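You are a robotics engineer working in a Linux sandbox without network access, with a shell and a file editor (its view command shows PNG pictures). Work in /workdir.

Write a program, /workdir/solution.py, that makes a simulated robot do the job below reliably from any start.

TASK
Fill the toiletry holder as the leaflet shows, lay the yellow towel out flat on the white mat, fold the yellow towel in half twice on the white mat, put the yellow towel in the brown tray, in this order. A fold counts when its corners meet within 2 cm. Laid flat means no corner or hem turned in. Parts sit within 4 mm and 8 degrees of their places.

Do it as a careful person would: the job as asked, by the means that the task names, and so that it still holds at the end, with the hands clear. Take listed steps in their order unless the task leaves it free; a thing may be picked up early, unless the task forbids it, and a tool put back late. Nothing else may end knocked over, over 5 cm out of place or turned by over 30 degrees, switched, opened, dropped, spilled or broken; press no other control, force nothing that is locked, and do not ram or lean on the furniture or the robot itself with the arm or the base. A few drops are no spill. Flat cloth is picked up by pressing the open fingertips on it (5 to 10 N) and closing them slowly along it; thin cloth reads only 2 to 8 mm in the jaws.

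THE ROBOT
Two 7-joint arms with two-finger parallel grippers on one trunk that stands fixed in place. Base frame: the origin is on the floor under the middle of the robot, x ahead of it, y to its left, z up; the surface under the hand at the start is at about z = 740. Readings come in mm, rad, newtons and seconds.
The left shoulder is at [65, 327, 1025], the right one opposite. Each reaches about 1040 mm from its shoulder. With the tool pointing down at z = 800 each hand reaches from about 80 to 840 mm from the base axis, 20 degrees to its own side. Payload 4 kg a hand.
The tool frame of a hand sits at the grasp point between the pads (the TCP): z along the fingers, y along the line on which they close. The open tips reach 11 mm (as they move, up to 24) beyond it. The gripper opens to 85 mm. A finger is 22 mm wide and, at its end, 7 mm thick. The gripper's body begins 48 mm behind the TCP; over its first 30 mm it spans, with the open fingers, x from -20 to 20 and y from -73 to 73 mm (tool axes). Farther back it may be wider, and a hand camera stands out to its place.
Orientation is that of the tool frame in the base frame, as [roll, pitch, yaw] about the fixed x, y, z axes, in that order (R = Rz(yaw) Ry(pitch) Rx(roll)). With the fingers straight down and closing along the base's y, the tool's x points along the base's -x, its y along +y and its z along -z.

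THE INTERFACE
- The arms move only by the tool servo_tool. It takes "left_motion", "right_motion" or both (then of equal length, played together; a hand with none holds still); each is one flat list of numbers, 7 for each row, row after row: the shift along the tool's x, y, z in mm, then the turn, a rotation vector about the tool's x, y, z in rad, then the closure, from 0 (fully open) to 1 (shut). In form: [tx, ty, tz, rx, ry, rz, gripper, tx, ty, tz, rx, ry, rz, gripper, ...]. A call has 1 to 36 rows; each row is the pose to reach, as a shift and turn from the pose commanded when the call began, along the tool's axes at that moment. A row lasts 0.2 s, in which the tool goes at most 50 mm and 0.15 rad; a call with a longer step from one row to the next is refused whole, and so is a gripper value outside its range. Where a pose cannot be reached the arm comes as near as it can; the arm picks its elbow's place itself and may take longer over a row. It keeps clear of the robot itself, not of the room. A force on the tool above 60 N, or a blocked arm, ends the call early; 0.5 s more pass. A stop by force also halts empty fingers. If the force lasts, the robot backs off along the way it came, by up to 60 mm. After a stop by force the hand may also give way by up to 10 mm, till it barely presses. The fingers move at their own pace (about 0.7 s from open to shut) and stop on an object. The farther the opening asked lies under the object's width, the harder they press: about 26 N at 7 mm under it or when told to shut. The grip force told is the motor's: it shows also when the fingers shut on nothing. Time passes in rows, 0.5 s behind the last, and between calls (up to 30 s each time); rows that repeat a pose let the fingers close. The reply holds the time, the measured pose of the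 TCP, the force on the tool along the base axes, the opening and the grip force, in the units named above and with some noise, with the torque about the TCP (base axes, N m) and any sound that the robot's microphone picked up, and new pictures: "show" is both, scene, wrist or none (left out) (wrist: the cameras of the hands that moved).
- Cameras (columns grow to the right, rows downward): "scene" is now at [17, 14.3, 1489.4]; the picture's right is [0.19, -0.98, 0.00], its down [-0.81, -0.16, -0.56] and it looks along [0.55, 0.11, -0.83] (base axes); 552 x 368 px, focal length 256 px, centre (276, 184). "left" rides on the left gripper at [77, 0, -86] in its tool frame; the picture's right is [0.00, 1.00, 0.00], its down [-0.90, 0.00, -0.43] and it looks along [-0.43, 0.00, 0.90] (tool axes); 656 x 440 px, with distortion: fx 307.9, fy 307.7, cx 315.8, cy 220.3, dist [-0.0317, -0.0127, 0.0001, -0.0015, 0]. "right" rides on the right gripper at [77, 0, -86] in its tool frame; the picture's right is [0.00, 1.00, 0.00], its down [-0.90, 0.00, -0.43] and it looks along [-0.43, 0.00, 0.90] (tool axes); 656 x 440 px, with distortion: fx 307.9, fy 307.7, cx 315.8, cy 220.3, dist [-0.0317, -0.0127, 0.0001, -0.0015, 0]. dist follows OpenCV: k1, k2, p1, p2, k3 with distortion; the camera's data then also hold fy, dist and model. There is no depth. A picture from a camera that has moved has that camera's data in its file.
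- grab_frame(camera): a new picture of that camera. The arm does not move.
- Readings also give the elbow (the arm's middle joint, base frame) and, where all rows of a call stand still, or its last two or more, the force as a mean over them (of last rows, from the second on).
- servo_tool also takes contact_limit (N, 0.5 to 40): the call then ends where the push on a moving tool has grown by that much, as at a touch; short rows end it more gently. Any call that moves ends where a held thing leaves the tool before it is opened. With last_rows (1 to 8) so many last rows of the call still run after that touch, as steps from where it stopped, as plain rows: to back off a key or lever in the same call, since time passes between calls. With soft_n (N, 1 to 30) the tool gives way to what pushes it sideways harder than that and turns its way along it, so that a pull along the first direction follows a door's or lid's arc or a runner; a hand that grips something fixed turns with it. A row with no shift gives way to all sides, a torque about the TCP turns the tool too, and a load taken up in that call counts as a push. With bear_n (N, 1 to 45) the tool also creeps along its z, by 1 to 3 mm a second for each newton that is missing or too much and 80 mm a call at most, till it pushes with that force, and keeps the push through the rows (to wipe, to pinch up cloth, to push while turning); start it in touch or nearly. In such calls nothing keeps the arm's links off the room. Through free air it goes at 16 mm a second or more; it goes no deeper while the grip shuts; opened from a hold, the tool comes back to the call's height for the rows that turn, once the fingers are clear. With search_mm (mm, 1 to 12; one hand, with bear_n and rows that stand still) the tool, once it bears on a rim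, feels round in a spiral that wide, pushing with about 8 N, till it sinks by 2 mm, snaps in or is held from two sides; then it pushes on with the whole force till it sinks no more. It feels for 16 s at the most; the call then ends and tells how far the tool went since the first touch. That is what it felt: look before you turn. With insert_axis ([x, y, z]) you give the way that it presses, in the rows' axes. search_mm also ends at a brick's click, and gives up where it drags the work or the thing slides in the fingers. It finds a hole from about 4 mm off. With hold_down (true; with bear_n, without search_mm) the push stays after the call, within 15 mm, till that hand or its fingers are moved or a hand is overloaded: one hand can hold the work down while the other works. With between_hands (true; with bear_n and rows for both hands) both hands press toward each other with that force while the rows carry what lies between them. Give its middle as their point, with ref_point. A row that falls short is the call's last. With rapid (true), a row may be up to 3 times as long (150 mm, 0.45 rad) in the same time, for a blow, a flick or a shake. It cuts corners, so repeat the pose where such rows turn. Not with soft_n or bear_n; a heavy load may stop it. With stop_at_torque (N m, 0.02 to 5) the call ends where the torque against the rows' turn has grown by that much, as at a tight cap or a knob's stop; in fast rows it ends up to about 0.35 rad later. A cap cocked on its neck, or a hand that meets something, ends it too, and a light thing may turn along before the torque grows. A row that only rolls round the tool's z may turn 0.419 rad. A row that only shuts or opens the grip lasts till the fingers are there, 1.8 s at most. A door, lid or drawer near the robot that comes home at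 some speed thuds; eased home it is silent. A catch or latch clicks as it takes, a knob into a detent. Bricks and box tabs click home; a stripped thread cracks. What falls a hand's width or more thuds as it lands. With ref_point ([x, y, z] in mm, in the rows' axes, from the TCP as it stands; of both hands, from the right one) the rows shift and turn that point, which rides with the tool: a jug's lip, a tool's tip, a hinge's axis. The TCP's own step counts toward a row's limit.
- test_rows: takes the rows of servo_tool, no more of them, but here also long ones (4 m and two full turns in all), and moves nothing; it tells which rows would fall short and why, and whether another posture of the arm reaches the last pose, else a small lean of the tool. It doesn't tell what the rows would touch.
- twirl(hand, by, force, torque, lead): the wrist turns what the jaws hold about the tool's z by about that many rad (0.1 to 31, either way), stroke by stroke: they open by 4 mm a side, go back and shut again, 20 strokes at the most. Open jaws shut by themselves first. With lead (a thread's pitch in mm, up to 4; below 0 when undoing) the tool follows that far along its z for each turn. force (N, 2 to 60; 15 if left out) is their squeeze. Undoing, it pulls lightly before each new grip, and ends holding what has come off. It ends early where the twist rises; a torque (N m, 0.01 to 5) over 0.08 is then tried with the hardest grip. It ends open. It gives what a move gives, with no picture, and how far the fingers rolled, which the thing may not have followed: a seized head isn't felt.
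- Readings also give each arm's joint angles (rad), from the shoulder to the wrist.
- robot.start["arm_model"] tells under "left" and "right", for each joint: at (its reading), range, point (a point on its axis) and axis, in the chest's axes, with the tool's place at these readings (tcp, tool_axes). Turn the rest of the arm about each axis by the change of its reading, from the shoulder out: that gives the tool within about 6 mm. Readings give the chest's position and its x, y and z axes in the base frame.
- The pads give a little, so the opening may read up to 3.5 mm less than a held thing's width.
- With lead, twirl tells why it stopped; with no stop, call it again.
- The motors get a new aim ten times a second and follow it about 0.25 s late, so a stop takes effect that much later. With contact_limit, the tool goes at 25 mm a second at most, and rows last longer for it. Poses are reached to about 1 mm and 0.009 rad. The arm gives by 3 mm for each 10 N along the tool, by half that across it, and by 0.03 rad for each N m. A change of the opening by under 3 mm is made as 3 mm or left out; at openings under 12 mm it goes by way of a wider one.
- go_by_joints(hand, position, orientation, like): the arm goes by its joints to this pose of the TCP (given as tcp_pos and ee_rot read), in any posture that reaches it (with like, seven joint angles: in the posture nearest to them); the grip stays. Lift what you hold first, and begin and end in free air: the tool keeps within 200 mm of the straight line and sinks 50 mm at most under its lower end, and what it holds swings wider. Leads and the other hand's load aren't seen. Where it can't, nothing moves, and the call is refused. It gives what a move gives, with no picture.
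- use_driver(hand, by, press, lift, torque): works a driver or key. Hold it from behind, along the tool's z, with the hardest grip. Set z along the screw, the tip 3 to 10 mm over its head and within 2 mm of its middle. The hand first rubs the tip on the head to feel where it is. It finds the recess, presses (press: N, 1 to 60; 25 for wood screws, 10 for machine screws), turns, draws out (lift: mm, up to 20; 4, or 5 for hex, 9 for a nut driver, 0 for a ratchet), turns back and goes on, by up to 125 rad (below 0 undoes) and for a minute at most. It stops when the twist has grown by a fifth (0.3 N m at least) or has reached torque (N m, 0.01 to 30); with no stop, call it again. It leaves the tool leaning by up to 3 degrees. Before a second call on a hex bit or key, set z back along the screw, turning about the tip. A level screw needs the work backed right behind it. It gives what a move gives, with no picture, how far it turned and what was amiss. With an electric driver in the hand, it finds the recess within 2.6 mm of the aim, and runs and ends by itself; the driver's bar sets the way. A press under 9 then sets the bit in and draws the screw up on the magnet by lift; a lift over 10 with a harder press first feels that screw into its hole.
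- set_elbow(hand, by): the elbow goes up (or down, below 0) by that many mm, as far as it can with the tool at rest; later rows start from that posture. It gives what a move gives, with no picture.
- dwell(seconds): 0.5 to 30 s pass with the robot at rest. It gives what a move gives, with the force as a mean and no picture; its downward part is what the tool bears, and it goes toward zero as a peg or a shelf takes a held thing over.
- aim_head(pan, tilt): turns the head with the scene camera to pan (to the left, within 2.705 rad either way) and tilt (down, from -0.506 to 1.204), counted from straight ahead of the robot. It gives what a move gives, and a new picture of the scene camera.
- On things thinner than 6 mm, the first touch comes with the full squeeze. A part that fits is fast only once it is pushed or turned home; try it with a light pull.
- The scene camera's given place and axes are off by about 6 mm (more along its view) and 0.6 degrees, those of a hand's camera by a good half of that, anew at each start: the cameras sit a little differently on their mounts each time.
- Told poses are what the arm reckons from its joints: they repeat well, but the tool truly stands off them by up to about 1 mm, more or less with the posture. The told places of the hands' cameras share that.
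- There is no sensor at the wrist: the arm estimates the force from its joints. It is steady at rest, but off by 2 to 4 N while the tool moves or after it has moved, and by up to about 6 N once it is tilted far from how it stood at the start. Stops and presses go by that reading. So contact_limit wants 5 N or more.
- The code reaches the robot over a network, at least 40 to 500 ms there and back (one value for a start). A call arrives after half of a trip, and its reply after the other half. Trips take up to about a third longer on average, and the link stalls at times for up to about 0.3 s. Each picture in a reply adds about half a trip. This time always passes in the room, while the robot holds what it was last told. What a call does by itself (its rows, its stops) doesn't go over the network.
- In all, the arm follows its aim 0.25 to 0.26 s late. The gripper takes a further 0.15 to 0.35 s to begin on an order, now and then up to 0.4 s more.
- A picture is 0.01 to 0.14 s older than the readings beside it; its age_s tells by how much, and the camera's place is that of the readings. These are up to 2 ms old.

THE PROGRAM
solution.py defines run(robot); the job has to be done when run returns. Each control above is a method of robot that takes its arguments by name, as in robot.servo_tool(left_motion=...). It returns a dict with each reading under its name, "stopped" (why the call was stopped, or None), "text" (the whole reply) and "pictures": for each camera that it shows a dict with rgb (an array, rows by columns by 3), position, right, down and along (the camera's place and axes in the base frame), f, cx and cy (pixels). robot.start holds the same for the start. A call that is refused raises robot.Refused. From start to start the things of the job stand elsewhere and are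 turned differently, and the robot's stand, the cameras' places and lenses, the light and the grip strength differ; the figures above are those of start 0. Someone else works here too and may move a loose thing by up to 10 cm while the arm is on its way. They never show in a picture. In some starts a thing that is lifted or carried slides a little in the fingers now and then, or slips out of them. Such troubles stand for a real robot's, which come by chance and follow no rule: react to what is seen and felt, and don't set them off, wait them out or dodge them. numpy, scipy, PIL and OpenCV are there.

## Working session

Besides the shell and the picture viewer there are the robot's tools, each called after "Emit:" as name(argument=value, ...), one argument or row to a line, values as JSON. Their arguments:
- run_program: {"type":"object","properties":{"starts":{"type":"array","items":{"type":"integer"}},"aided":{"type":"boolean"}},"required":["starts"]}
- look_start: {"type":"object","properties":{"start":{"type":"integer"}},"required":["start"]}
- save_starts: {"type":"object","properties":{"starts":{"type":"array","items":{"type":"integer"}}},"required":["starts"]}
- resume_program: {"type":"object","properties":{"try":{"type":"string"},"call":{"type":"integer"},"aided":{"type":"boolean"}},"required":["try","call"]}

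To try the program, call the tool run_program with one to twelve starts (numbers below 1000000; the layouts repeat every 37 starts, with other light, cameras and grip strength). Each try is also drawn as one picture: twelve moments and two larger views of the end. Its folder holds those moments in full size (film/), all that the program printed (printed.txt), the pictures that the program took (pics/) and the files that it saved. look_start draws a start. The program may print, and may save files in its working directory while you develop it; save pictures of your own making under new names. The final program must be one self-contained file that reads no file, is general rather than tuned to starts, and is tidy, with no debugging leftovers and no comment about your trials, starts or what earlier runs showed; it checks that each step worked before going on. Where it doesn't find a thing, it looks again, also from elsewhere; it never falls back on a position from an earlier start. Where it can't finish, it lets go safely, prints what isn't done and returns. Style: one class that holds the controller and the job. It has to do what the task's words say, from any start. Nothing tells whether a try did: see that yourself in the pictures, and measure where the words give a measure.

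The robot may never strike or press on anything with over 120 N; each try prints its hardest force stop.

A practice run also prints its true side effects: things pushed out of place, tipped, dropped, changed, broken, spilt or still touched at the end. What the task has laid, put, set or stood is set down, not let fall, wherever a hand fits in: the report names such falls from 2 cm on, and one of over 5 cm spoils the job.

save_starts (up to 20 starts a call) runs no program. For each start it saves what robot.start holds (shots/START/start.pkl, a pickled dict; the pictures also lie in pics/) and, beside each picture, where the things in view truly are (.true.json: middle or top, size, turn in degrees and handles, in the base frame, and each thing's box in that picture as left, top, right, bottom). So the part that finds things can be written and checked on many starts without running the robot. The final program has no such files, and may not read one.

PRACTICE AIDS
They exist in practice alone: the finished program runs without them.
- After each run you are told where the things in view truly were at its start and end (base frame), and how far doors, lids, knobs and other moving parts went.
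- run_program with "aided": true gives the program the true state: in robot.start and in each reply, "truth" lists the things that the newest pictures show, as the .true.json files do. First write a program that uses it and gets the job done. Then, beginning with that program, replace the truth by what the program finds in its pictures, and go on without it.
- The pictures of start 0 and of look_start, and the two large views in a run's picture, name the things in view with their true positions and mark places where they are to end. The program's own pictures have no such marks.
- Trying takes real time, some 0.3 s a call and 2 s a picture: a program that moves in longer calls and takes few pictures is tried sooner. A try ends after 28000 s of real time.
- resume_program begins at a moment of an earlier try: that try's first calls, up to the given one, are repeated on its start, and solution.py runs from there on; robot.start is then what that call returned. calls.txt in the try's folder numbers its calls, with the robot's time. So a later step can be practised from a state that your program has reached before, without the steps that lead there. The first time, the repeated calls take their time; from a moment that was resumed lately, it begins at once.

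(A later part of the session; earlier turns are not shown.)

```bash
cd /workdir && ls && wc -l src/*.py dev/*.py && cat src/a_head.py src/b_motion.py
```

```text
__pycache__
dev
pics
runs
shots
solution.py
src
start0
  106 src/a_head.py
  113 src/b_motion.py
  247 src/c_vision.py
  307 src/d_holder.py
   11 src/z_run.py
  105 dev/base.py
   28 dev/bg.py
   23 dev/cam.py
   22 dev/col.py
   10 dev/col2.py
   46 dev/col3.py
   33 dev/e1.py
   41 dev/e2.py
   26 dev/e3.py
   17 dev/e4.py
   53 dev/harness.py
   15 dev/hg.py
   14 dev/leaf.py
   15 dev/mont.py
   34 dev/tv.py
   13 dev/tv2.py
   26 dev/tv3.py
   20 dev/tv4.py
   13 dev/v.py
    2 dev/x_all.py
 1340 total
"""Fill the toiletry holder, then spread the towel on the mat, fold it twice and put it in the tray.

Lengths are in mm and angles in degrees. A hand's pose is [x, y, z, yaw, lean x, lean y, opening]:
the place of its shut fingertips, the bearing of its camera, and the way the fingers lean from
straight down.
"""
import cv2
import numpy as np
from scipy.optimize import least_squares
from scipy.spatial.transform import Rotation

HANDS = ("left", "right")
SHOULDER = {"left": np.array([60.0, 330.0, 1025.0]), "right": np.array([60.0, -330.0, 1025.0])}
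FULL_OPENING = 85.3
TIP = 24.0  # from the TCP to the shut fingertips
CAMERA = np.array([77.0, 0.0, -86.0 - TIP])  # from the shut fingertips, in the tool's axes
UP = np.array([0.0, 0.0, 1.0])
# The hand as balls [x, y, z, radius] about the shut fingertips; those of a finger ride on its pad.
FINGER_BALLS = np.array([[x, y, z, r] for x in (-7, 7)
                         for y, z, r in ((3.5, -4, 4), (8, -22, 6), (17, -38, 8), (24, -52, 8))], float)
BODY_BALLS = np.array([[0, 48, -88, 18], [0, 15, -95, 22], [0, 10, -125, 36], [0, 0, -170, 48], [0, 0, -230, 48],
                       [50, 10, -135, 20], [82, 12, -118, 19], [82, 32, -118, 19]], float)
DIRECTIONS = np.array([d / np.linalg.norm(d) for d in np.mgrid[-2:3, -2:3, -2:3].reshape(3, -1).T if d.any()])

TABLE = 740.0
TABLE_RGB = np.array([0.37, 0.48, 0.487])  # in white light
TOWEL = 290.0
HOLDER_SIZE = (176.0, 112.0, 28.0)
RECESS_DEPTH = 20.0
SOAP_SIZE = (50.0, 20.0, 45.0)
MAT_SIZE = (340.0, 350.0, 2.0)
TRAY_SIZE = (215.0, 215.0, 24.0)
BOTTLE_RINGS = (((13, -43), (16, -39), (16, 15), (15, 19), (12.5, 23)), ((11.75, 23), (11.75, 43)))

# The leaflet's steps, with each part's place in the holder as seen from above.
LEAFLET = {"orange": (-54, 28), "green": (0, 28), "blue": (54, 28),
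           "purple": (-54, -28), "red": (0, -28), "soap": (54, -28)}

# Hue, its tolerance, least and most saturation, least brightness.
COLOURS = {"orange": (22, 6, 0.36, 1, 0.3), "green": (112, 28, 0.15, 1, 0.2), "blue": (218, 13, 0.27, 1, 0.2),
           "purple": (293, 30, 0.13, 1, 0.2), "red": (2, 10, 0.31, 1, 0.2), "soap": (0, 17, 0.07, 0.31, 0.36),
           "holder": (38, 8, 0.22, 0.6, 0.3), "tray": (20, 12, 0.2, 0.55, 0.15), "mat": (0, 180, 0, 0.09, 0.5),
           "towel": (43, 13, 0.3, 1, 0.2)}


class Setback(Exception):
    """A step did not come out as it should."""


def unit(v):
    return np.asarray(v, float) / max(np.linalg.norm(v), 1e-9)


def heading(angle):
    return np.array([np.cos(np.radians(angle)), np.sin(np.radians(angle))])


def bearing(v):
    return np.degrees(np.arctan2(v[1], v[0]))


def across(v):
    return np.array([-v[1], v[0]])


def wrap(angle, period=360.0):
    return (angle + period / 2) % period - period / 2


def turn(rotation_vector):
    return Rotation.from_rotvec(np.radians(rotation_vector)).as_matrix()


def frame(pose):
    """The tool's axes at a pose."""
    return turn([pose[5], -pose[4], 0]) @ turn(pose[3] * UP) @ np.diag([1.0, -1.0, -1.0])


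def ring(radius, z, count=36):
    return np.array([[*(radius * heading(a)), z] for a in np.arange(count) * 360 / count])


def rounded_box(size, radius, flat=False):
    """Points whose hull is a box with round edges; with flat, only its upright edges are round."""
    corners = np.array([[x, y, z] for x in (-1, 1) for y in (-1, 1) for z in (-1, 1)])
    inner = np.array(size) / 2 - radius * np.array([1, 1, 0 if flat else 1])
    levels = (0,) if flat else (-1, -0.7, 0, 0.7, 1)
    ball = np.vstack([ring(radius * np.sqrt(1 - s * s), radius * s, 8) for s in levels])
    return ((corners * inner)[:, None] + ball).reshape(-1, 3)


class Job:
    def __init__(self, robot):
        self.robot = robot
        self.state = dict(robot.start)
        self.opening = {h: FULL_OPENING for h in HANDS}
        self.gain = {}
        self.mount = {camera: np.zeros(6) for camera in (*HANDS, "scene")}
        self.seen = {}
        self.filled = []
        self.held = None
        self.shapes = {name: [np.vstack([ring(*r) for r in part]) for part in BOTTLE_RINGS] for name in LEAFLET}
        self.shapes.update(soap=[rounded_box(SOAP_SIZE, 2.5)], holder=[rounded_box(HOLDER_SIZE, 2, True)],
                           mat=[rounded_box(MAT_SIZE, 12, True)], tray=[rounded_box(TRAY_SIZE, 10, True)])
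        self.extents = {name: [(part @ DIRECTIONS.T).max(0) for part in parts] for name, parts in self.shapes.items()}

    # ---------------------------------------------------------------- arms

    def pose(self, hand):
        axes = Rotation.from_euler("xyz", self.state[hand + "_ee_rot"]).as_matrix()
        return self.pose_at(hand, self.state[hand + "_tcp_pos"] + TIP * axes[:, 2], axes, self.opening[hand])

    @staticmethod
    def pose_at(hand, tips, axes, opening):
        lean = unit(axes[:2, 2]) * np.degrees(np.arccos(np.clip(-axes[2, 2], -1, 1)))
        yaw = bearing(turn([-lean[1], lean[0], 0]) @ axes[:, 0])
        outward = bearing(tips - SHOULDER[hand])
        return np.array([*tips, outward + wrap(yaw - outward), *lean, opening])

    @staticmethod
    def changed(pose, shift=(0, 0, 0), z=None, opening=None):
        pose = np.array(pose, float)
        pose[:3] += shift
        pose[2] = pose[2] if z is None else z
        pose[6] = pose[6] if opening is None else opening
        return pose

    def width(self, hand):
        return self.state[hand + "_gripper_width"]

    @staticmethod
    def slack(hand, pose):
        """Roughly how far, in mm, a pose lies inside what the arm reaches with its elbow up."""
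        upper_arm, forearm, wrist_to_tips = 420.8, 314.4, 309.5 + TIP
        fingers = frame(pose)[:, 2]
        wrist = pose[:3] - wrist_to_tips * fingers - SHOULDER[hand]
        span = np.linalg.norm(wrist)
        if not 270 < span < 705:
            return min(705 - span, span - 270)
        slope = np.arcsin(wrist[2] / span) - np.arccos((span ** 2 + forearm ** 2 - upper_arm ** 2) / (2 * span * forearm))
        bend = np.degrees(np.arccos(np.append(unit(wrist[:2]) * np.cos(slope), np.sin(slope)) @ fingers))
        roll = abs(pose[3] - bearing(wrist))
        return min(705 - span, span - 270, 3 * (108 - bend), 3 * (152 - roll))

    def clearance(self, pose, ignore=()):
        """The least gap between a hand at this pose and the things seen on the table."""
        balls = np.vstack([FINGER_BALLS + [0, pose[6] / 2, 0, 0], BODY_BALLS])
        balls = np.vstack([balls, balls * [1, -1, 1, 1]])
        centres, radii = pose[:3] + balls[:, :3] @ frame(pose).T, balls[:, 3]
        gaps = [(centres[:, 2] - radii - TABLE)[balls[:, 2] < -30].min()]
        for name, thing in self.seen.items():
            if name not in ignore and name != "mat":
                along = (centres - thing["place"]) @ thing["turn"] @ DIRECTIONS.T
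                gaps += [((along - extent).max(1) - radii).min() for extent in self.extents[name]]
        return min(gaps)

    def within_reach(self, hand, pose):
        """The pose, leaning toward or away from the shoulder as far as the reach demands."""
        outward = unit((pose[:3] - SHOULDER[hand])[:2])
        options = [np.array(pose) + [0, 0, 0, 0, *(lean * outward), 0] for lean in sorted(range(-30, 61), key=abs)]
        return max(options, key=lambda option: min(self.slack(hand, option), 0))

    def play(self, rows, **options):
        """Run rows of poses, one list for each hand. Returns why they ended early, or None."""
        for first in range(0, len(next(iter(rows.values()))), 36):
            for hand, poses in rows.items():
                now = self.pose(hand)
                axes = frame(now)
                options[hand + "_motion"] = [float(v) for pose in poses[first:first + 36] for v in (
                    *(pose[:3] - TIP * frame(pose)[:, 2] - now[:3] + TIP * axes[:, 2]) @ axes,
                    *Rotation.from_matrix(axes.T @ frame(pose)).as_rotvec(),
                    np.clip(1 - pose[6] / FULL_OPENING, 0, 1))]
                self.opening[hand] = poses[first:first + 36][-1][6]
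            reply = self.robot.servo_tool(**options)
            self.state.update(reply)
            if reply["stopped"] or "out of reach" in reply["text"]:
                return reply["stopped"] or "out of reach"
        return None

    def follow(self, paths, step=42, rest=1, **options):
        """Take the hands in step through their lists of poses. Returns why they ended early, or None."""
        rows = {hand: [self.pose(hand)] for hand in paths}
        for goals in zip(*paths.values()):
            legs = [np.asarray(goal, float) - rows[hand][-1] for hand, goal in zip(paths, goals)]
            count = int(max(max(np.linalg.norm(leg[:3]) / step, np.linalg.norm(leg[3:6]) / 7) for leg in legs)) + 1
            for hand, leg in zip(paths, legs):
                rows[hand] += [rows[hand][-1] + leg * (i + 1) / count for i in range(count)]
        return self.play({hand: poses[1:] + poses[-1:] * rest for hand, poses in rows.items()}, **options)

    def move(self, paths, **options):
        """Follow paths that nothing should get in the way of."""
        stopped = self.follow(paths, **options)
        if stopped:
            raise Setback(f"a move ended early: {stopped}")

    def travel(self, hand, goal, height=925):
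        """Go to a pose by way of a height at which the hand clears what stands on the table."""
        now = self.pose(hand)
        level = max(height, min(now[2], goal[2]))
        up = [self.within_reach(hand, self.changed(now, z=level))] if now[2] < level - 5 else []
        over = [self.within_reach(hand, self.changed(goal, z=level))] if goal[2] < level - 5 else []
        self.move({hand: up + over + [goal]})

    def set_opening(self, hand, opening):
        self.play({hand: [self.changed(self.pose(hand), opening=opening)] * 3})

    def take_posture(self, hand):
        """Bring an arm, elbow up, to the pose from which it works."""
        side = 1 if hand == "left" else -1
        axes = frame([0, 0, 0, 90 * side, 0, 0])
        self.state.update(self.robot.go_by_joints(
            hand=hand, position=[450.0, 330.0 * side, 1050.0], like=[0, 0.4, 0, 1.5, 0, 1.2, -1.57],
            orientation=Rotation.from_matrix(axes).as_euler("xyz").tolist()))

    def over(self, hand, point, height, yaw, lean=(0, 0)):
        """A pose with the hand's camera at a height right above a point."""
        pose = np.array([point[0], point[1], height, yaw, *lean, self.opening[hand]], float)
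        return self.changed(pose, -frame(pose) @ CAMERA)
```

```bash
cd /workdir && cat src/c_vision.py
```

```text
    # ---------------------------------------------------------------- cameras

    def look(self, camera):
        reply = self.robot.grab_frame(camera=camera)
        self.state.update(reply)
        return self.view_of(camera, reply["pictures"][camera])

    def view_of(self, camera, picture):
        """A picture in white light, with its camera's data."""
        dist = picture.get("dist")
        view = {"camera": camera, "origin": np.array(picture["position"], float),
                "axes": np.array([picture[k] for k in ("right", "down", "along")], float).T,
                "focal": np.array([picture["f"], picture.get("fy") or picture["f"]], float),
                "centre": np.array([picture["cx"], picture["cy"]], float),
                "dist": np.zeros(5) if dist is None else np.array(dist, float)}
        rgb = cv2.GaussianBlur(np.asarray(picture["rgb"], np.float32) / 255, (0, 0), 0.6)
        if camera not in self.gain:
            table = self.from_above(view, rgb, (650, 50), 600, TABLE, 8).reshape(-1, 3)
            table = table[table[:, 1] > 0.24]
            redness = table[:, 0] / table[:, 1]
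            self.gain[camera] = TABLE_RGB / np.median(table[redness < np.percentile(redness, 8) + 0.05], axis=0)
        view["rgb"] = (rgb * self.gain[camera]).astype(np.float32)
        view["hsv"] = cv2.cvtColor(view["rgb"], cv2.COLOR_RGB2HSV)
        return view

    def lens(self, view, mount=None):
        """The camera's place and axes, corrected for how it sits on its mount."""
        mount = self.mount[view["camera"]] if mount is None else mount
        return view["origin"] + view["axes"] @ mount[:3], view["axes"] @ turn(mount[3:])

    def project(self, view, points, mount=None):
        origin, axes = self.lens(view, mount)
        local = (points - origin) @ axes
        x, y = np.moveaxis(local[..., :2] / np.maximum(local[..., 2:], 1e-3), -1, 0).clip(-1.6, 1.6)
        k1, k2, p1, p2, k3 = view["dist"]
        r = np.minimum(x * x + y * y, 2.0)
        radial = 1 + r * (k1 + r * (k2 + r * k3))
        return view["centre"] + view["focal"] * np.stack(
            [x * radial + 2 * p1 * x * y + p2 * (r + 2 * x * x), y * radial + p1 * (r + 2 * y * y) + 2 * p2 * x * y], -1)

    def onto(self, view, pixel, z):
        """Where the ray through a pixel meets the level z."""
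        origin, axes = self.lens(view)
        flat = ((np.asarray(pixel, float) - view["centre"]) / view["focal"]).reshape(1, 1, 2)
        ray = axes @ np.append(cv2.undistortPoints(flat, np.eye(3), view["dist"]), 1)
        return origin + ray * (z - origin[2]) / min(ray[2], -1e-3)

    @staticmethod
    def sample(image, pixels, outside=0.0):
        return cv2.remap(np.asarray(image, np.float32), pixels.astype(np.float32), None, cv2.INTER_LINEAR,
                         borderMode=cv2.BORDER_CONSTANT, borderValue=(outside,) * 3)

    def from_above(self, view, image, middle, half, z, scale, outside=0.0):
        """The image laid on the level z; columns run along x and rows along y."""
        steps = np.arange(-round(half / scale), round(half / scale) + 1) * scale
        x, y = np.meshgrid(middle[0] + steps, middle[1] + steps)
        return self.sample(image, self.project(view, np.stack([x, y, np.full_like(x, z, float)], -1)), outside)

    @staticmethod
    def mask(view, name):
        hue, tolerance, pale, strong, dark = COLOURS[name]
        h, s, v = np.moveaxis(view["hsv"], -1, 0)
        mask = (abs(wrap(h - hue)) <= tolerance) & (s >= pale) & (s <= strong) & (v >= dark)
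        if name == "holder" and mask.any():
            mask &= v > 0.66 * np.percentile(v[mask], 80)  # its recesses are darker
        return mask

    @staticmethod
    def likeness(view, name):
        """An image that drops at the outline of the named thing."""
        rgb = view["rgb"]
        if name == "mat":
            return rgb[..., 0] / 2
        chroma = rgb.max(-1) - rgb.min(-1)
        off = np.radians(abs(wrap(view["hsv"][..., 0] - COLOURS[name][0])))
        if name in ("holder", "towel", "tray"):
            return chroma * np.cos(off)
        return np.maximum(chroma * (np.cos(off) - 1.5 * np.sin(off)), -0.02)

    # ---------------------------------------------------------------- finding rigid things

    @staticmethod
    def rests(name):
        """For each side that a thing can lie on, the upright one first, the turns that it can have."""
        half, full = range(0, 180, 10), range(0, 360, 12)
        sides = {"soap": [((0, 0, 0), half), ((90, 0, 0), half), ((0, 90, 0), half)],
                 "holder": [((0, 0, 0), range(0, 360, 4))], "tray": [((0, 0, 0), range(-45, 45, 4))],
                 "mat": [((0, 0, 0), range(-12, 13, 3))]}.get(name, [((0, 0, 0), [0]), ((0, 90, 0), full)])
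        return [[turn(yaw * UP) @ turn(side) for yaw in yaws] for side, yaws in sides]

    @staticmethod
    def recess(name):
        """The rim of a part's recess, in the holder's frame."""
        if name == "soap":
            rim = np.array([[26, 11, 0], [-26, 11, 0], [-26, -11, 0], [26, -11, 0]])
        else:
            rim = ring(17, 0)
        return rim + [*LEAFLET[name], HOLDER_SIZE[2] / 2]

    def spot(self, view, name, rests, near, within):
        """The place and turn at which the thing's silhouette best covers its colour, or None."""
        mask = self.mask(view, name)
        blobs = cv2.morphologyEx(mask.astype(np.uint8), cv2.MORPH_CLOSE, np.ones((5, 5)))
        _, _, stats, middles = cv2.connectedComponentsWithStats(blobs)
        hidden = (view["hsv"][..., 2] < 0.22) & (view["hsv"][..., 1] < 0.25)
        for other in LEAFLET:
            hidden |= self.mask(view, other)
        evidence = np.where(hidden & ~mask, 0.3, mask)
        cloud = np.vstack(self.shapes[name])
        size = np.linalg.norm(cloud, axis=1).max()
        origin = self.lens(view)[0]
        best, tried = (0.3, None), 0
        for i in np.argsort(-stats[1:, cv2.CC_STAT_AREA])[:12] + 1:
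            guess = self.onto(view, middles[i], TABLE + min(cloud[:, 2].max(), 40))
            area = stats[i, cv2.CC_STAT_AREA] * (np.linalg.norm(guess - origin) / view["focal"][0]) ** 2
            astray = near is not None and np.linalg.norm(guess[:2] - near[:2]) > within
            if astray or not (280 < guess[0] < 1050 and abs(guess[1]) < 850) or area < 0.08 * size ** 2:
                continue
            scale = max(size / 45, 1.5)
            shown = self.from_above(view, evidence, guess, 3 * size, guess[2], scale, 0.3)
            for rest in rests:
                place = np.append(guess[:2], TABLE - (cloud @ rest.T)[:, 2].min())
                stencil = self.stencil(name, place, rest, origin, guess[2], scale, round(2 * size / scale))
                _, score, _, at = cv2.minMaxLoc(cv2.matchTemplate(shown, stencil, cv2.TM_CCORR))
                if score > best[0]:
                    shift = (np.array(at) - (len(shown) - len(stencil)) / 2) * scale
                    best = (score, {"place": place + [*shift, 0], "turn": rest, "score": score})
            tried += 1
            if tried == 4:
                break
        return best[1]

    def stencil(self, name, place, rest, origin, z, scale, half):
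        """Weights for a thing's shadow on the level z, cast from the camera: plus inside, minus around."""
        def fill(points, value):
            rays = place + points @ rest.T - origin
            shadow = (origin + rays * (z - origin[2]) / rays[:, 2:])[:, :2]
            corners = np.round(((shadow - place[:2]) / scale + half) * 8).astype(np.int32)
            cv2.fillConvexPoly(inside, cv2.convexHull(corners), value, shift=3)

        inside = np.zeros((2 * half + 1, 2 * half + 1), np.uint8)
        for part in self.shapes[name]:
            fill(part[part[:, 2] > 0] if name == "holder" else part, 1)
        around = cv2.dilate(inside, np.ones((9, 9)))
        if name == "holder":
            for part in LEAFLET:
                fill(self.recess(part), 0)
        around -= inside
        return (inside / max(inside.sum(), 1) - around / max(around.sum(), 1)).astype(np.float32)

    def outline(self, view, name, place, rest):
        """Points of the thing, in its own frame, that lie on its outline, with the outline's outward normals."""
        def trace(cloud, sign=1):
            pixels = self.project(view, place + cloud @ rest.T)
            hull = cv2.convexHull(pixels.astype(np.float32), returnPoints=False).ravel()
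            for a, b in zip(hull, np.roll(hull, -1)):
                side = pixels[b] - pixels[a]
                count = int(min(np.linalg.norm(side), 600) / 3) + 1
                for t in (np.arange(count) + 0.5) / count:
                    points.append(cloud[a] + t * (cloud[b] - cloud[a]))
                    normals.append(-sign * unit(across(side)))
            return pixels[hull].astype(np.float32)

        points, normals = [], []
        hulls = [trace(part) for part in self.shapes[name]]
        pixels = self.project(view, place + np.array(points) @ rest.T)
        keep = [all(cv2.pointPolygonTest(hull, tuple(p), True) < 0.5 for hull in hulls) for p in pixels]
        if name == "holder":
            for part in LEAFLET:
                if part not in self.filled:
                    trace(self.recess(part), -1)
        points, normals = np.array(points), np.array(normals)
        keep = np.append(keep, np.ones(len(points) - len(keep), bool))
        if name in LEAFLET and name != "soap":
            keep &= points[:, 2] > -30  # the glossy foot mirrors the table
        return points[keep], normals[keep]

    def edges(self, view, name, pixels, normals, reach):
        """For each pixel: how far along its normal the thing's edge lies, and how clear it is (0 to 1)."""
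        steps = np.arange(-reach - 1, reach + 1.1, 0.5)
        rays = pixels[:, None] + steps[:, None] * normals[:, None]
        profile = self.sample(self.likeness(view, name), rays, np.nan)
        drop = np.nan_to_num(profile[:, :-4] - profile[:, 4:])
        rows, k = np.arange(len(drop)), drop[:, 1:-1].argmax(1) + 1
        before, peak, after = drop[rows, k - 1], drop[rows, k], drop[rows, k + 1]
        offset = steps[k + 2] + np.clip(0.25 * (after - before) / np.maximum(2 * peak - before - after, 1e-6), -0.5, 0.5)
        within = self.sample(self.mask(view, name), (pixels + (offset - 3)[:, None] * normals)[None])[0] > 0.5
        beyond = self.sample(view["hsv"], (pixels + (offset + 3)[:, None] * normals)[None])[0]
        finger = (beyond[:, 2] < 0.27) & (beyond[:, 1] < 0.18)
        clear = within & ~finger & (peak >= np.maximum(before, after)) & (peak > 0.015)
        return offset, clear * np.minimum(peak / 0.06, 1)

    def fit(self, views, name, thing, loose=(20, 20, 0.3, 0.1, 0.1, 10), reaches=(7, 4, 2.5, 2.5), axes=np.eye(3),
            calibrate=False):
        """Lay the thing's outline on the edges in the views.

        loose tells how far it may shift along and turn about the axes. With calibrate, the camera's
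        seat on its mount is fitted too.
        """
        camera = views[0]["camera"]
        spread = np.array([*loose, 0.5] + ([3, 3, 3, 0.4, 0.4, 0.4] if calibrate else []), float)

        def unpack(x):
            change = x * spread
            return (thing["place"] + axes @ change[:3], turn(axes @ change[3:6]) @ thing["turn"], change[6],
                    change[7:] if calibrate else None)

        def misfit(x):
            place, rest, swell, mount = unpack(x)
            return np.concatenate([x * 1.5] + [
                weight * (((self.project(view, place + points @ rest.T, mount) - goal) * normals).sum(1) + swell)
                for view, points, normals, goal, weight in marks])

        x = np.zeros(len(spread))
        x[7:] = self.mount[camera][:len(x) - 7] / spread[7:]
        for reach in reaches:
            place, rest = unpack(x)[:2]
            marks, total = [], 0
            for view in views:
                points, normals = self.outline(view, name, place, rest)
                pixels = self.project(view, place + points @ rest.T)
                offset, weight = self.edges(view, name, pixels, normals, reach)
                good = weight > 0
                marks.append((view, points[good], normals[good], (pixels + offset[:, None] * normals)[good], weight[good]))
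                total += np.sum(self.sample(view["hsv"][..., 2], pixels[None]) > 0.22)
            x = least_squares(misfit, x, loss="cauchy", f_scale=max(reach / 3, 0.8), max_nfev=15).x
            if calibrate:
                self.mount[camera] = unpack(x)[3]
        place, rest = unpack(x)[:2]
        return dict(thing, place=place, turn=rest, support=(abs(misfit(x)[len(x):]) < 1).sum() / max(total, 1))

    def grounded(self, name, thing):
        """The thing with its lowest point on the table."""
        lowest = (np.vstack(self.shapes[name]) @ thing["turn"].T)[:, 2].min()
        return dict(thing, place=np.append(thing["place"][:2], TABLE - lowest))

    def find(self, view, name, near=None, within=170):
        """The thing's place and turn as one view shows them, or None."""
        best, merit = None, 0.75
        for side, rests in enumerate(self.rests(name)):
            thing = self.spot(view, name, rests, near, within)
            if thing:
                thing = self.fit([view], name, thing)
                if thing["score"] + thing["support"] - 0.25 * (side > 0) > merit:
                    best, merit = thing, thing["score"] + thing["support"] - 0.25 * (side > 0)
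        return best and dict(best, merit=merit)
```

```bash
cd /workdir && cat src/d_holder.py src/z_run.py; cat dev/mk.sh dev/harness.py dev/x_all.py
```

```text
    # ---------------------------------------------------------------- looking around

    def make_room(self, hand):
        """Park the other hand."""
        other = HANDS[hand == "left"]
        side = 1 if other == "left" else -1
        park = np.array([430, 480 * side, 1030, 90 * side, 0, 0, self.opening[other]], float)
        if np.linalg.norm(self.pose(other)[:3] - park[:3]) > 20:
            self.travel(other, park)

    def search(self, names):
        """Look over the table from one place after another until all the named things are seen."""
        for name in names:
            self.seen.pop(name, None)
        for hand, x, y, yaw in (("left", 560, 460, 90), ("left", 520, 600, 60), ("left", 600, 280, 90),
                                ("left", 430, 380, 0), ("left", 700, 450, 20), ("left", 560, 120, 45),
                                ("left", 480, 720, 90), ("right", 560, -150, -60), ("right", 560, -420, -60)):
            self.make_room(hand)
            self.travel(hand, self.within_reach(hand, np.array([x, y, 1090, yaw, 0, 0, self.opening[hand]], float)))
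            view = self.look(hand)
            for name in names:
                known = self.seen.get(name, {"merit": 1.05})["merit"]
                thing = known < 1.5 and self.find(view, name)
                if thing and thing["merit"] > known:
                    self.seen[name] = thing
            if all(name in self.seen for name in names):
                return
        raise Setback("not found: " + ", ".join(name for name in names if name not in self.seen))

    def inspect(self, name, stance):
        """Look at a thing from right above it, following it if it has been moved. Returns the view."""
        for _ in range(5):
            if name not in self.seen:
                self.search([name])
            place = self.seen[name]["place"]
            pose = stance(self.seen[name])
            self.travel("left", self.within_reach("left", self.changed(
                self.over("left", place, 1010, pose[3], pose[4:6]), opening=pose[6])))
            view = self.look("left")
            thing = self.find(view, name, place)
            if thing is None:
                del self.seen[name]
                continue
            self.seen[name] = thing
            if np.linalg.norm(thing["place"][:2] - place[:2]) < 30:
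                return view
        raise Setback(f"lost sight of the {name}")

    # ---------------------------------------------------------------- filling the holder

    def calibrate_on_holder(self):
        """Learn how the left camera sits by rolling the hand above the holder."""
        for _ in range(3):
            if "holder" not in self.seen:
                self.search(["holder"])
            place = self.seen.pop("holder")["place"]
            outward = bearing(place - SHOULDER["left"])
            views = []
            for roll in (-90, 0, 90):
                self.travel("left", np.array([*place[:2], 880, outward + roll, 0, 0, FULL_OPENING]), 880)
                views.append(self.look("left"))
            sights = [self.find(view, "holder", place) for view in views]
            if all(sights):
                self.seen["holder"] = holder = sights[-1]
                if np.ptp([sight["place"] for sight in sights], axis=0).max() < 20:
                    for reaches in ((20, 12, 6), (6, 3, 2.5)):
                        holder = self.fit(views, "holder", self.grounded("holder", holder), (20, 20, 0.1, 1, 1, 10),
                                          reaches, calibrate=True)
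                    if holder["support"] > 0.6:
                        self.seen["holder"] = holder
                        return
                    self.mount["left"] = np.zeros(6)
        raise Setback("could not measure the holder")

    def track_holder(self, view):
        """Update the holder's place, and that of the parts in it. Tells whether it stood where it was expected."""
        before = self.seen["holder"]
        holder = self.fit([view], "holder", before, (5, 5, 0.1, 0.05, 0.05, 3), (5, 3, 2.5))
        stayed = holder["support"] > 0.45
        if not stayed:
            holder = self.find(view, "holder", before["place"], 220)
            if holder is None:
                self.search(["holder"])
                holder = self.seen["holder"]
            stayed = np.linalg.norm(holder["place"][:2] - before["place"][:2]) < 3
            if not stayed:
                holder = dict(self.grounded("holder", holder), fresh=True)
        elif before.get("fresh"):
            holder = self.fit([view], "holder", dict(holder, fresh=False), (5, 5, 1, 0.7, 0.7, 3), (4, 2.5))
        self.seen["holder"] = holder
        self.seen.update({name: self.seat(name) for name in self.filled})
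        return stayed

    def seat(self, name, height=-RECESS_DEPTH):
        """A part's place and turn when its foot is this high above the rim of its recess."""
        holder = self.seen["holder"]
        middle = HOLDER_SIZE[2] / 2 + height + self.shapes[name][-1][:, 2].max()
        return {"place": holder["place"] + holder["turn"] @ [*LEAFLET[name], middle], "turn": holder["turn"]}

    def is_seated(self, view, name):
        seat = self.seat(name)
        part = self.fit([view], name, seat, (4, 4, 1, 2, 2, 4))
        return part["support"] > 0.35 and np.linalg.norm(part["place"] - seat["place"]) < 5

    def merit(self, pose, name):
        """How well the left hand can stand at a pose and rise from it; 0 is as good as need be."""
        reach = min(self.slack("left", self.changed(pose, lift * UP)) for lift in (0, 110))
        return min(reach, 0) * 20 + min(reach - 15, 0) * 0.1 + min(self.clearance(pose, [name]) - 6, 0)

    def grips(self, name, thing):
        """Poses that take a part, the handiest first: by its top if it stands, from its top's side if it lies."""
        place, axis = thing["place"], thing["turn"][:, 2]
        opening = 42
        if axis[2] < 0.7:
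            opening = np.ptp(self.shapes[name][0] @ thing["turn"].T @ np.cross(axis, UP)) + 18
            options = [(np.append(place[:2] + 4 * top, TABLE + 4 + lean / 5), bearing(top) + side, -lean * top)
                       for top in ([axis[:2], -axis[:2]] if name == "soap" else [axis[:2]])
                       for lean in (35, 45, 25, 55, 15) for side in (0, 180)]
        elif name == "soap":
            ends = [heading(bearing(thing["turn"][:, 0]) + end) for end in (0, 180)]
            options = [(place + [*(-10 * end), 8], bearing(end), lean * end)
                       for lean in (12, 20, 4, 28, -12, 36, -20, -28, -36) for end in ends]
        else:
            outward = unit((place - SHOULDER["left"])[:2])
            options = [(place + 25 * UP, yaw, (0, 0)) for yaw in (90, 120, -90)] + [
                (place + 28 * UP, bearing(outward), lean * outward) for lean in (20, 26, 32, 38, 44)]
        return [self.pose_at("left", tips, frame([0, 0, 0, yaw, *lean]), opening) for tips, yaw, lean in options]

    def carried(self, held, goal, roll):
        """The hand's pose that brings a held part to a goal, rolled about the part's upright axis."""
        change = goal["turn"] @ turn(roll * UP) @ held["turn"].T
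        grip = held["grip"]
        return self.pose_at("left", goal["place"] + change @ (grip[:3] - held["place"]), change @ frame(grip), grip[6])

    def best_roll(self, name, held, goal, rolls):
        """The merit and the roll of the best way to bring a held part to a goal."""
        def merit(roll):
            pose = self.changed(self.carried(held, goal, roll), opening=held["width"] + 8)
            backward = -pose[4:6] @ unit((pose[:3] - SHOULDER["left"])[:2])
            return self.merit(pose, name) - abs(pose[3] - held["grip"][3]) / 200 - max(backward - 25, 0)

        return max((merit(roll), roll) for roll in rolls)

    def free_spot(self, name):
        """A place on the mat where a part can stand, away from the others."""
        others = [thing["place"][:2] for other, thing in self.seen.items() if other not in (name, "mat")]
        spots = [self.seen["mat"]["place"][:2] + [x, y] for x in (0, -60, 50) for y in (0, -80)]
        spot = max(spots, key=lambda spot: min(min(np.linalg.norm(spot - other) for other in others), 260))
        return {"place": np.append(spot, TABLE + MAT_SIZE[2] + self.shapes[name][-1][:, 2].max()), "turn": np.eye(3)}

    def destination(self, name, thing):
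        """Where a part goes next and the rolls it may have there: into the holder, or upright onto the mat."""
        if thing["turn"][2, 2] < 0.7:
            return self.free_spot(name), range(0, 360, 20)
        return self.seat(name), range(0, 360, 180 if name == "soap" else 20)

    def best_grip(self, name, thing):
        best = (-np.inf, None)
        for rank, grip in enumerate(self.grips(name, thing)):
            merit = self.merit(grip, name) - 0.15 * rank
            if merit > best[0]:
                held = dict(thing, grip=grip, width=grip[6] - 20)
                merit += self.best_roll(name, held, *self.destination(name, thing))[0]
                best = max(best, (merit, grip), key=lambda option: option[0])
        if best[0] < -60:
            raise Setback(f"the hand cannot get at the {name}")
        return best[1]

    def take(self, name):
        """Pick a part up and note how it sits in the hand."""
        above = self.inspect(name, lambda thing: self.best_grip(name, thing) if thing["turn"][2, 2] > 0.7
                             else np.array([0, 0, 0, 90, 0, 0, FULL_OPENING]))
        thing = self.seen[name]
        grip = self.best_grip(name, thing)
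        self.travel("left", self.changed(grip, 42 * UP), 860 if thing["turn"][2, 2] > 0.7 else 925)
        close = self.look("left")
        check = self.fit([close], name, thing, (5, 5, 0.3, 0.1, 0.1, 5))
        if check["support"] < 0.4 or np.linalg.norm(check["place"] - thing["place"]) > 5:
            raise Setback(f"the {name} has moved")
        thing = self.fit([above, close], name, thing, (5, 5, 1, 0.1, 0.1, 5), (3, 2.5))
        grip = min(self.grips(name, thing), key=lambda pose: np.linalg.norm(pose - grip))
        self.move({"left": [self.changed(grip, 22 * UP), grip]}, step=5, contact_limit=8)
        self.set_opening("left", 13)
        if not grip[6] - 26 < self.width("left") < grip[6] - 14:
            raise Setback(f"missed the {name}")
        grip = self.pose("left")
        sideways = frame(grip)[:, 1]
        face = max((thing["turn"][:, 0], thing["turn"][:, 1]), key=lambda axis: abs(axis @ sideways))
        skew = wrap(bearing(sideways) - bearing(face), 180) if name == "soap" else 0
        self.held = {"name": name, "grip": grip, "width": self.width("left"), "turn": turn(skew * UP) @ thing["turn"],
                     "place": thing["place"] + sideways * ((grip[:3] - thing["place"]) @ sideways)}

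    def holds_part(self):
        return self.held is not None and self.width("left") > self.held["width"] - 5

    def check_hold(self, view):
        """See whether the part has slid in the fingers, and note where it sits now."""
        held, now = self.held, self.pose("left")
        if not self.holds_part():
            raise Setback(f"the {held['name']} has slipped out")
        change = frame(now) @ frame(held["grip"]).T
        expected = dict(held, grip=now, place=now[:3] + change @ (held["place"] - held["grip"][:3]),
                        turn=change @ held["turn"])
        kept = self.fit([view], held["name"], expected, (0.4, 0.4, 0.4, 0.2, 0.2, 0.2), (4, 2.5), frame(now))
        slid = self.fit([view], held["name"], expected, (4, 0.4, 4, 0.2, 6, 0.2), (24, 14, 7, 4, 2.5), frame(now))
        if slid["support"] > kept["support"] + 0.1:
            self.held = slid

    def insert(self):
        """Carry the held part to the holder and set it into its recess."""
        name = self.held["name"]
        for _ in range(4):
            _, roll = self.best_roll(name, self.held, *self.destination(name, self.held))
            self.travel("left", self.carried(self.held, self.seat(name, 85), roll))
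            view = self.look("left")
            self.check_hold(view)
            if self.track_holder(view):
                self.move({"left": [self.carried(self.held, self.seat(name, 16), roll)]}, step=25)
                view = self.look("left")
                self.check_hold(view)
                if self.track_holder(view):
                    break
        else:
            raise Setback("the holder does not stay in place")

        def pose(height):
            return self.carried(self.held, self.seat(name, height), roll)

        self.follow({"left": [pose(5)]}, step=4, rest=2, contact_limit=8)
        self.follow({"left": [pose(-RECESS_DEPTH - 12)]}, step=2.5, rest=0, contact_limit=6)
        if self.pose("left")[2] > pose(-RECESS_DEPTH / 2)[2] and self.holds_part():
            down = frame(self.pose("left")).T @ -self.seen["holder"]["turn"][:, 2]
            self.play({"left": [self.pose("left")] * 3}, bear_n=8, search_mm=6, insert_axis=down.tolist())
            if self.pose("left")[2] > pose(-RECESS_DEPTH / 2)[2]:
                raise Setback(f"the {name} does not go in")
        self.release_part()

    def release_part(self):
        self.set_opening("left", self.held["width"] + (8 if self.held["name"] == "soap" else 12))
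        self.held = None
        self.move({"left": [self.changed(self.pose("left"), z=885)]}, step=25)

    def set_down(self):
        """Stand the held part on the mat."""
        name = self.held["name"]
        spot = self.free_spot(name)
        self.move({"left": [self.within_reach("left", self.changed(self.pose("left"), z=935))]}, step=25)
        _, roll = self.best_roll(name, self.held, spot, range(0, 360, 20))
        self.travel("left", self.changed(self.carried(self.held, spot, roll), 30 * UP))
        self.check_hold(self.look("left"))
        pose = self.carried(self.held, spot, roll)
        self.follow({"left": [self.changed(pose, 15 * UP), self.changed(pose, -8 * UP)]}, step=2.5, contact_limit=5)
        self.release_part()
        self.seen[name] = spot

    def free_left_hand(self):
        """After a setback: set down what is still held, and rise."""
        if self.holds_part():
            try:
                return self.set_down()
            except Setback:
                if self.holds_part():
                    raise
        self.held = None
        self.set_opening("left", max(self.width("left") + 8, 42))
        now = self.pose("left")
        self.move({"left": [self.within_reach("left", self.changed(now, z=max(now[2], 925)))]}, step=25)

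    def place_part(self, name):
        for _ in range(8):
            try:
                self.take(name)
                if self.held["turn"][2, 2] < 0.7:
                    self.set_down()
                    continue
                self.insert()
                view = self.look("left")
            except Setback as setback:
                print(f"Trying again: {setback}.")
                self.free_left_hand()
                view = self.view_holder()
            self.track_holder(view)
            if self.is_seated(view, name):
                self.filled.append(name)
                self.seen[name] = self.seat(name)
                return
        raise Setback(f"the {name} could not be put into the holder")

    def view_holder(self):
        self.travel("left", self.within_reach("left", self.over("left", self.seen["holder"]["place"], 1060, 90)))
        return self.look("left")

    def fill_holder(self):
        self.search(["holder", "mat", *LEAFLET])
        self.calibrate_on_holder()
        for _ in range(3):
            for name in LEAFLET:
                if name not in self.filled:
                    self.place_part(name)
            if not self.track_holder(self.view_holder()):
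                self.track_holder(self.view_holder())
            view = self.look("left")
            self.filled = [name for name in LEAFLET if self.is_seated(view, name)]
            if len(self.filled) == len(LEAFLET):
                return
        raise Setback("not all parts are in the holder")

    # ---------------------------------------------------------------- the job

    def run(self):
        for hand in ("right", "left"):
            self.take_posture(hand)
        self.fill_holder()
        self.look("left")


def run(robot):
    Job(robot).run()
#!/bin/bash
# mk.sh [experiment file] : build solution.py ; without argument the clean program
cd /workdir
if [ -z "$1" ]; then cat src/*.py > solution.py; else cat src/*.py $1 dev/harness.py > solution.py; fi
python3 -m py_compile solution.py && wc -l solution.py


# ======== development harness
import pickle, time, functools, traceback
np.set_printoptions(precision=1, suppress=True, linewidth=250)
_log = open('log.txt', 'w')
def log(*a):
    print(*a, file=_log, flush=True)
def _short(x):
    if isinstance(x, dict):
        if 'hsv' in x: return '<%s %s>' % (x['camera'], x.get('n'))
        if 'place' in x and 'turn' in x: return '{%s yaw %.1f tilt %.1f %s}' % (x['place'], bearing(x['turn'][:, 0]), np.degrees(np.arccos(min(1, x['turn'][2, 2]))), ' '.join('%s %.2f' % (k, x[k]) for k in ('score', 'support') if k in x))
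        return '{' + ', '.join('%s: %s' % (k, _short(v)) for k, v in x.items()) + '}'
    if isinstance(x, (list, tuple)): return '[' + ', '.join(_short(v) for v in x[:8]) + ']'
    if isinstance(x, np.ndarray): return str(x).replace('\n', '') if x.size < 17 else '<arr>'
    if isinstance(x, float): return '%.2f' % x
    return '<fn>' if callable(x) else str(x)
class Proxy:
    def __init__(s, r): s.r = r; s.start = r.start; s.Refused = r.Refused; s.n = 0; s.tape = []; s.truth = {}; s.t0 = time.time(); s.see(r.start)
    def see(s, rep):
        T = rep.get('truth', []); T = T['things'] if isinstance(T, dict) else T
        for t in T:
            if t['name'] == 'yellow towel' and s.truth.get(t['name']) != t: log('      TOWEL', np.array(t['own_corners']).astype(int).tolist(), t['lies_open'], t['top_z'])
            elif t['name'] in s.truth and 'foot_top_z' in t and 'foot_top_z' in s.truth[t['name']] and s.truth[t['name']]['centre'] != t['centre']: log('      TRUE', t['name'], t['centre'], t['yaw'], t['tilt'])
            if t['name'] not in s.truth or 'centre' in t or 'centre' not in s.truth[t['name']]: s.truth[t['name']] = t
    def __getattr__(s, name):
        def f(**kw):
            rep = getattr(s.r, name)(**kw); s.n += 1
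            hs = [h for h in HANDS if h + '_motion' in kw or kw.get('hand') == h]
            log(s.n, name[:5], {k: v for k, v in kw.items() if 'motion' not in k and k not in ('like', 'orientation', 'position')} or '', ' | '.join('%s n%d p%s F%s w%s g%s' % (h[0], len(kw.get(h + '_motion', [])) // 7, rep[h + '_tcp_pos'], rep[h + '_ft_force'], rep[h + '_gripper_width'], rep[h + '_grip_force']) for h in hs), (rep.get('stopped') or '')[:70].replace('stopped in ','').replace('the force on the tool changed by as much','touch'), rep.get('clock'), int(time.time() - s.t0))
            for l in rep['text'].split('\n'):
                if not l.startswith(('clock', 'left_', 'right_', 'left joints', 'right joints', 'chest', 'head', 'truth')) and l.strip() and l!='taken' and l!=rep.get('stopped'): log('    >', l[:260])
            s.see(rep)
            return rep
        return f
def _trace(name):
    f = getattr(Job, name)
    def g(self, *a, **k):
        try: r = f(self, *a, **k)
        except Setback as e:
            log('  !', name, _short(a), e); raise
        log('  .', name, _short(a), '->', _short(r)); return r
    setattr(Job, name, g)
for _n in TRACE: _trace(_n)
_look = Job.look
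def _look2(self, c):
    v = _look(self, c); v['n'] = self.robot.n; return v
Job.look = _look2
def run(robot):
    j = Job(Proxy(robot))
    try: main(j)
    except Exception: traceback.print_exc(file=_log); print(traceback.format_exc()[-120:])
    log('mount', {k: v.round(2).tolist() for k, v in j.mount.items()}); _log.flush()
TRACE=['find','fit','take','insert','best_grip','is_seated','track_holder','set_down']
def main(j): j.run()
```

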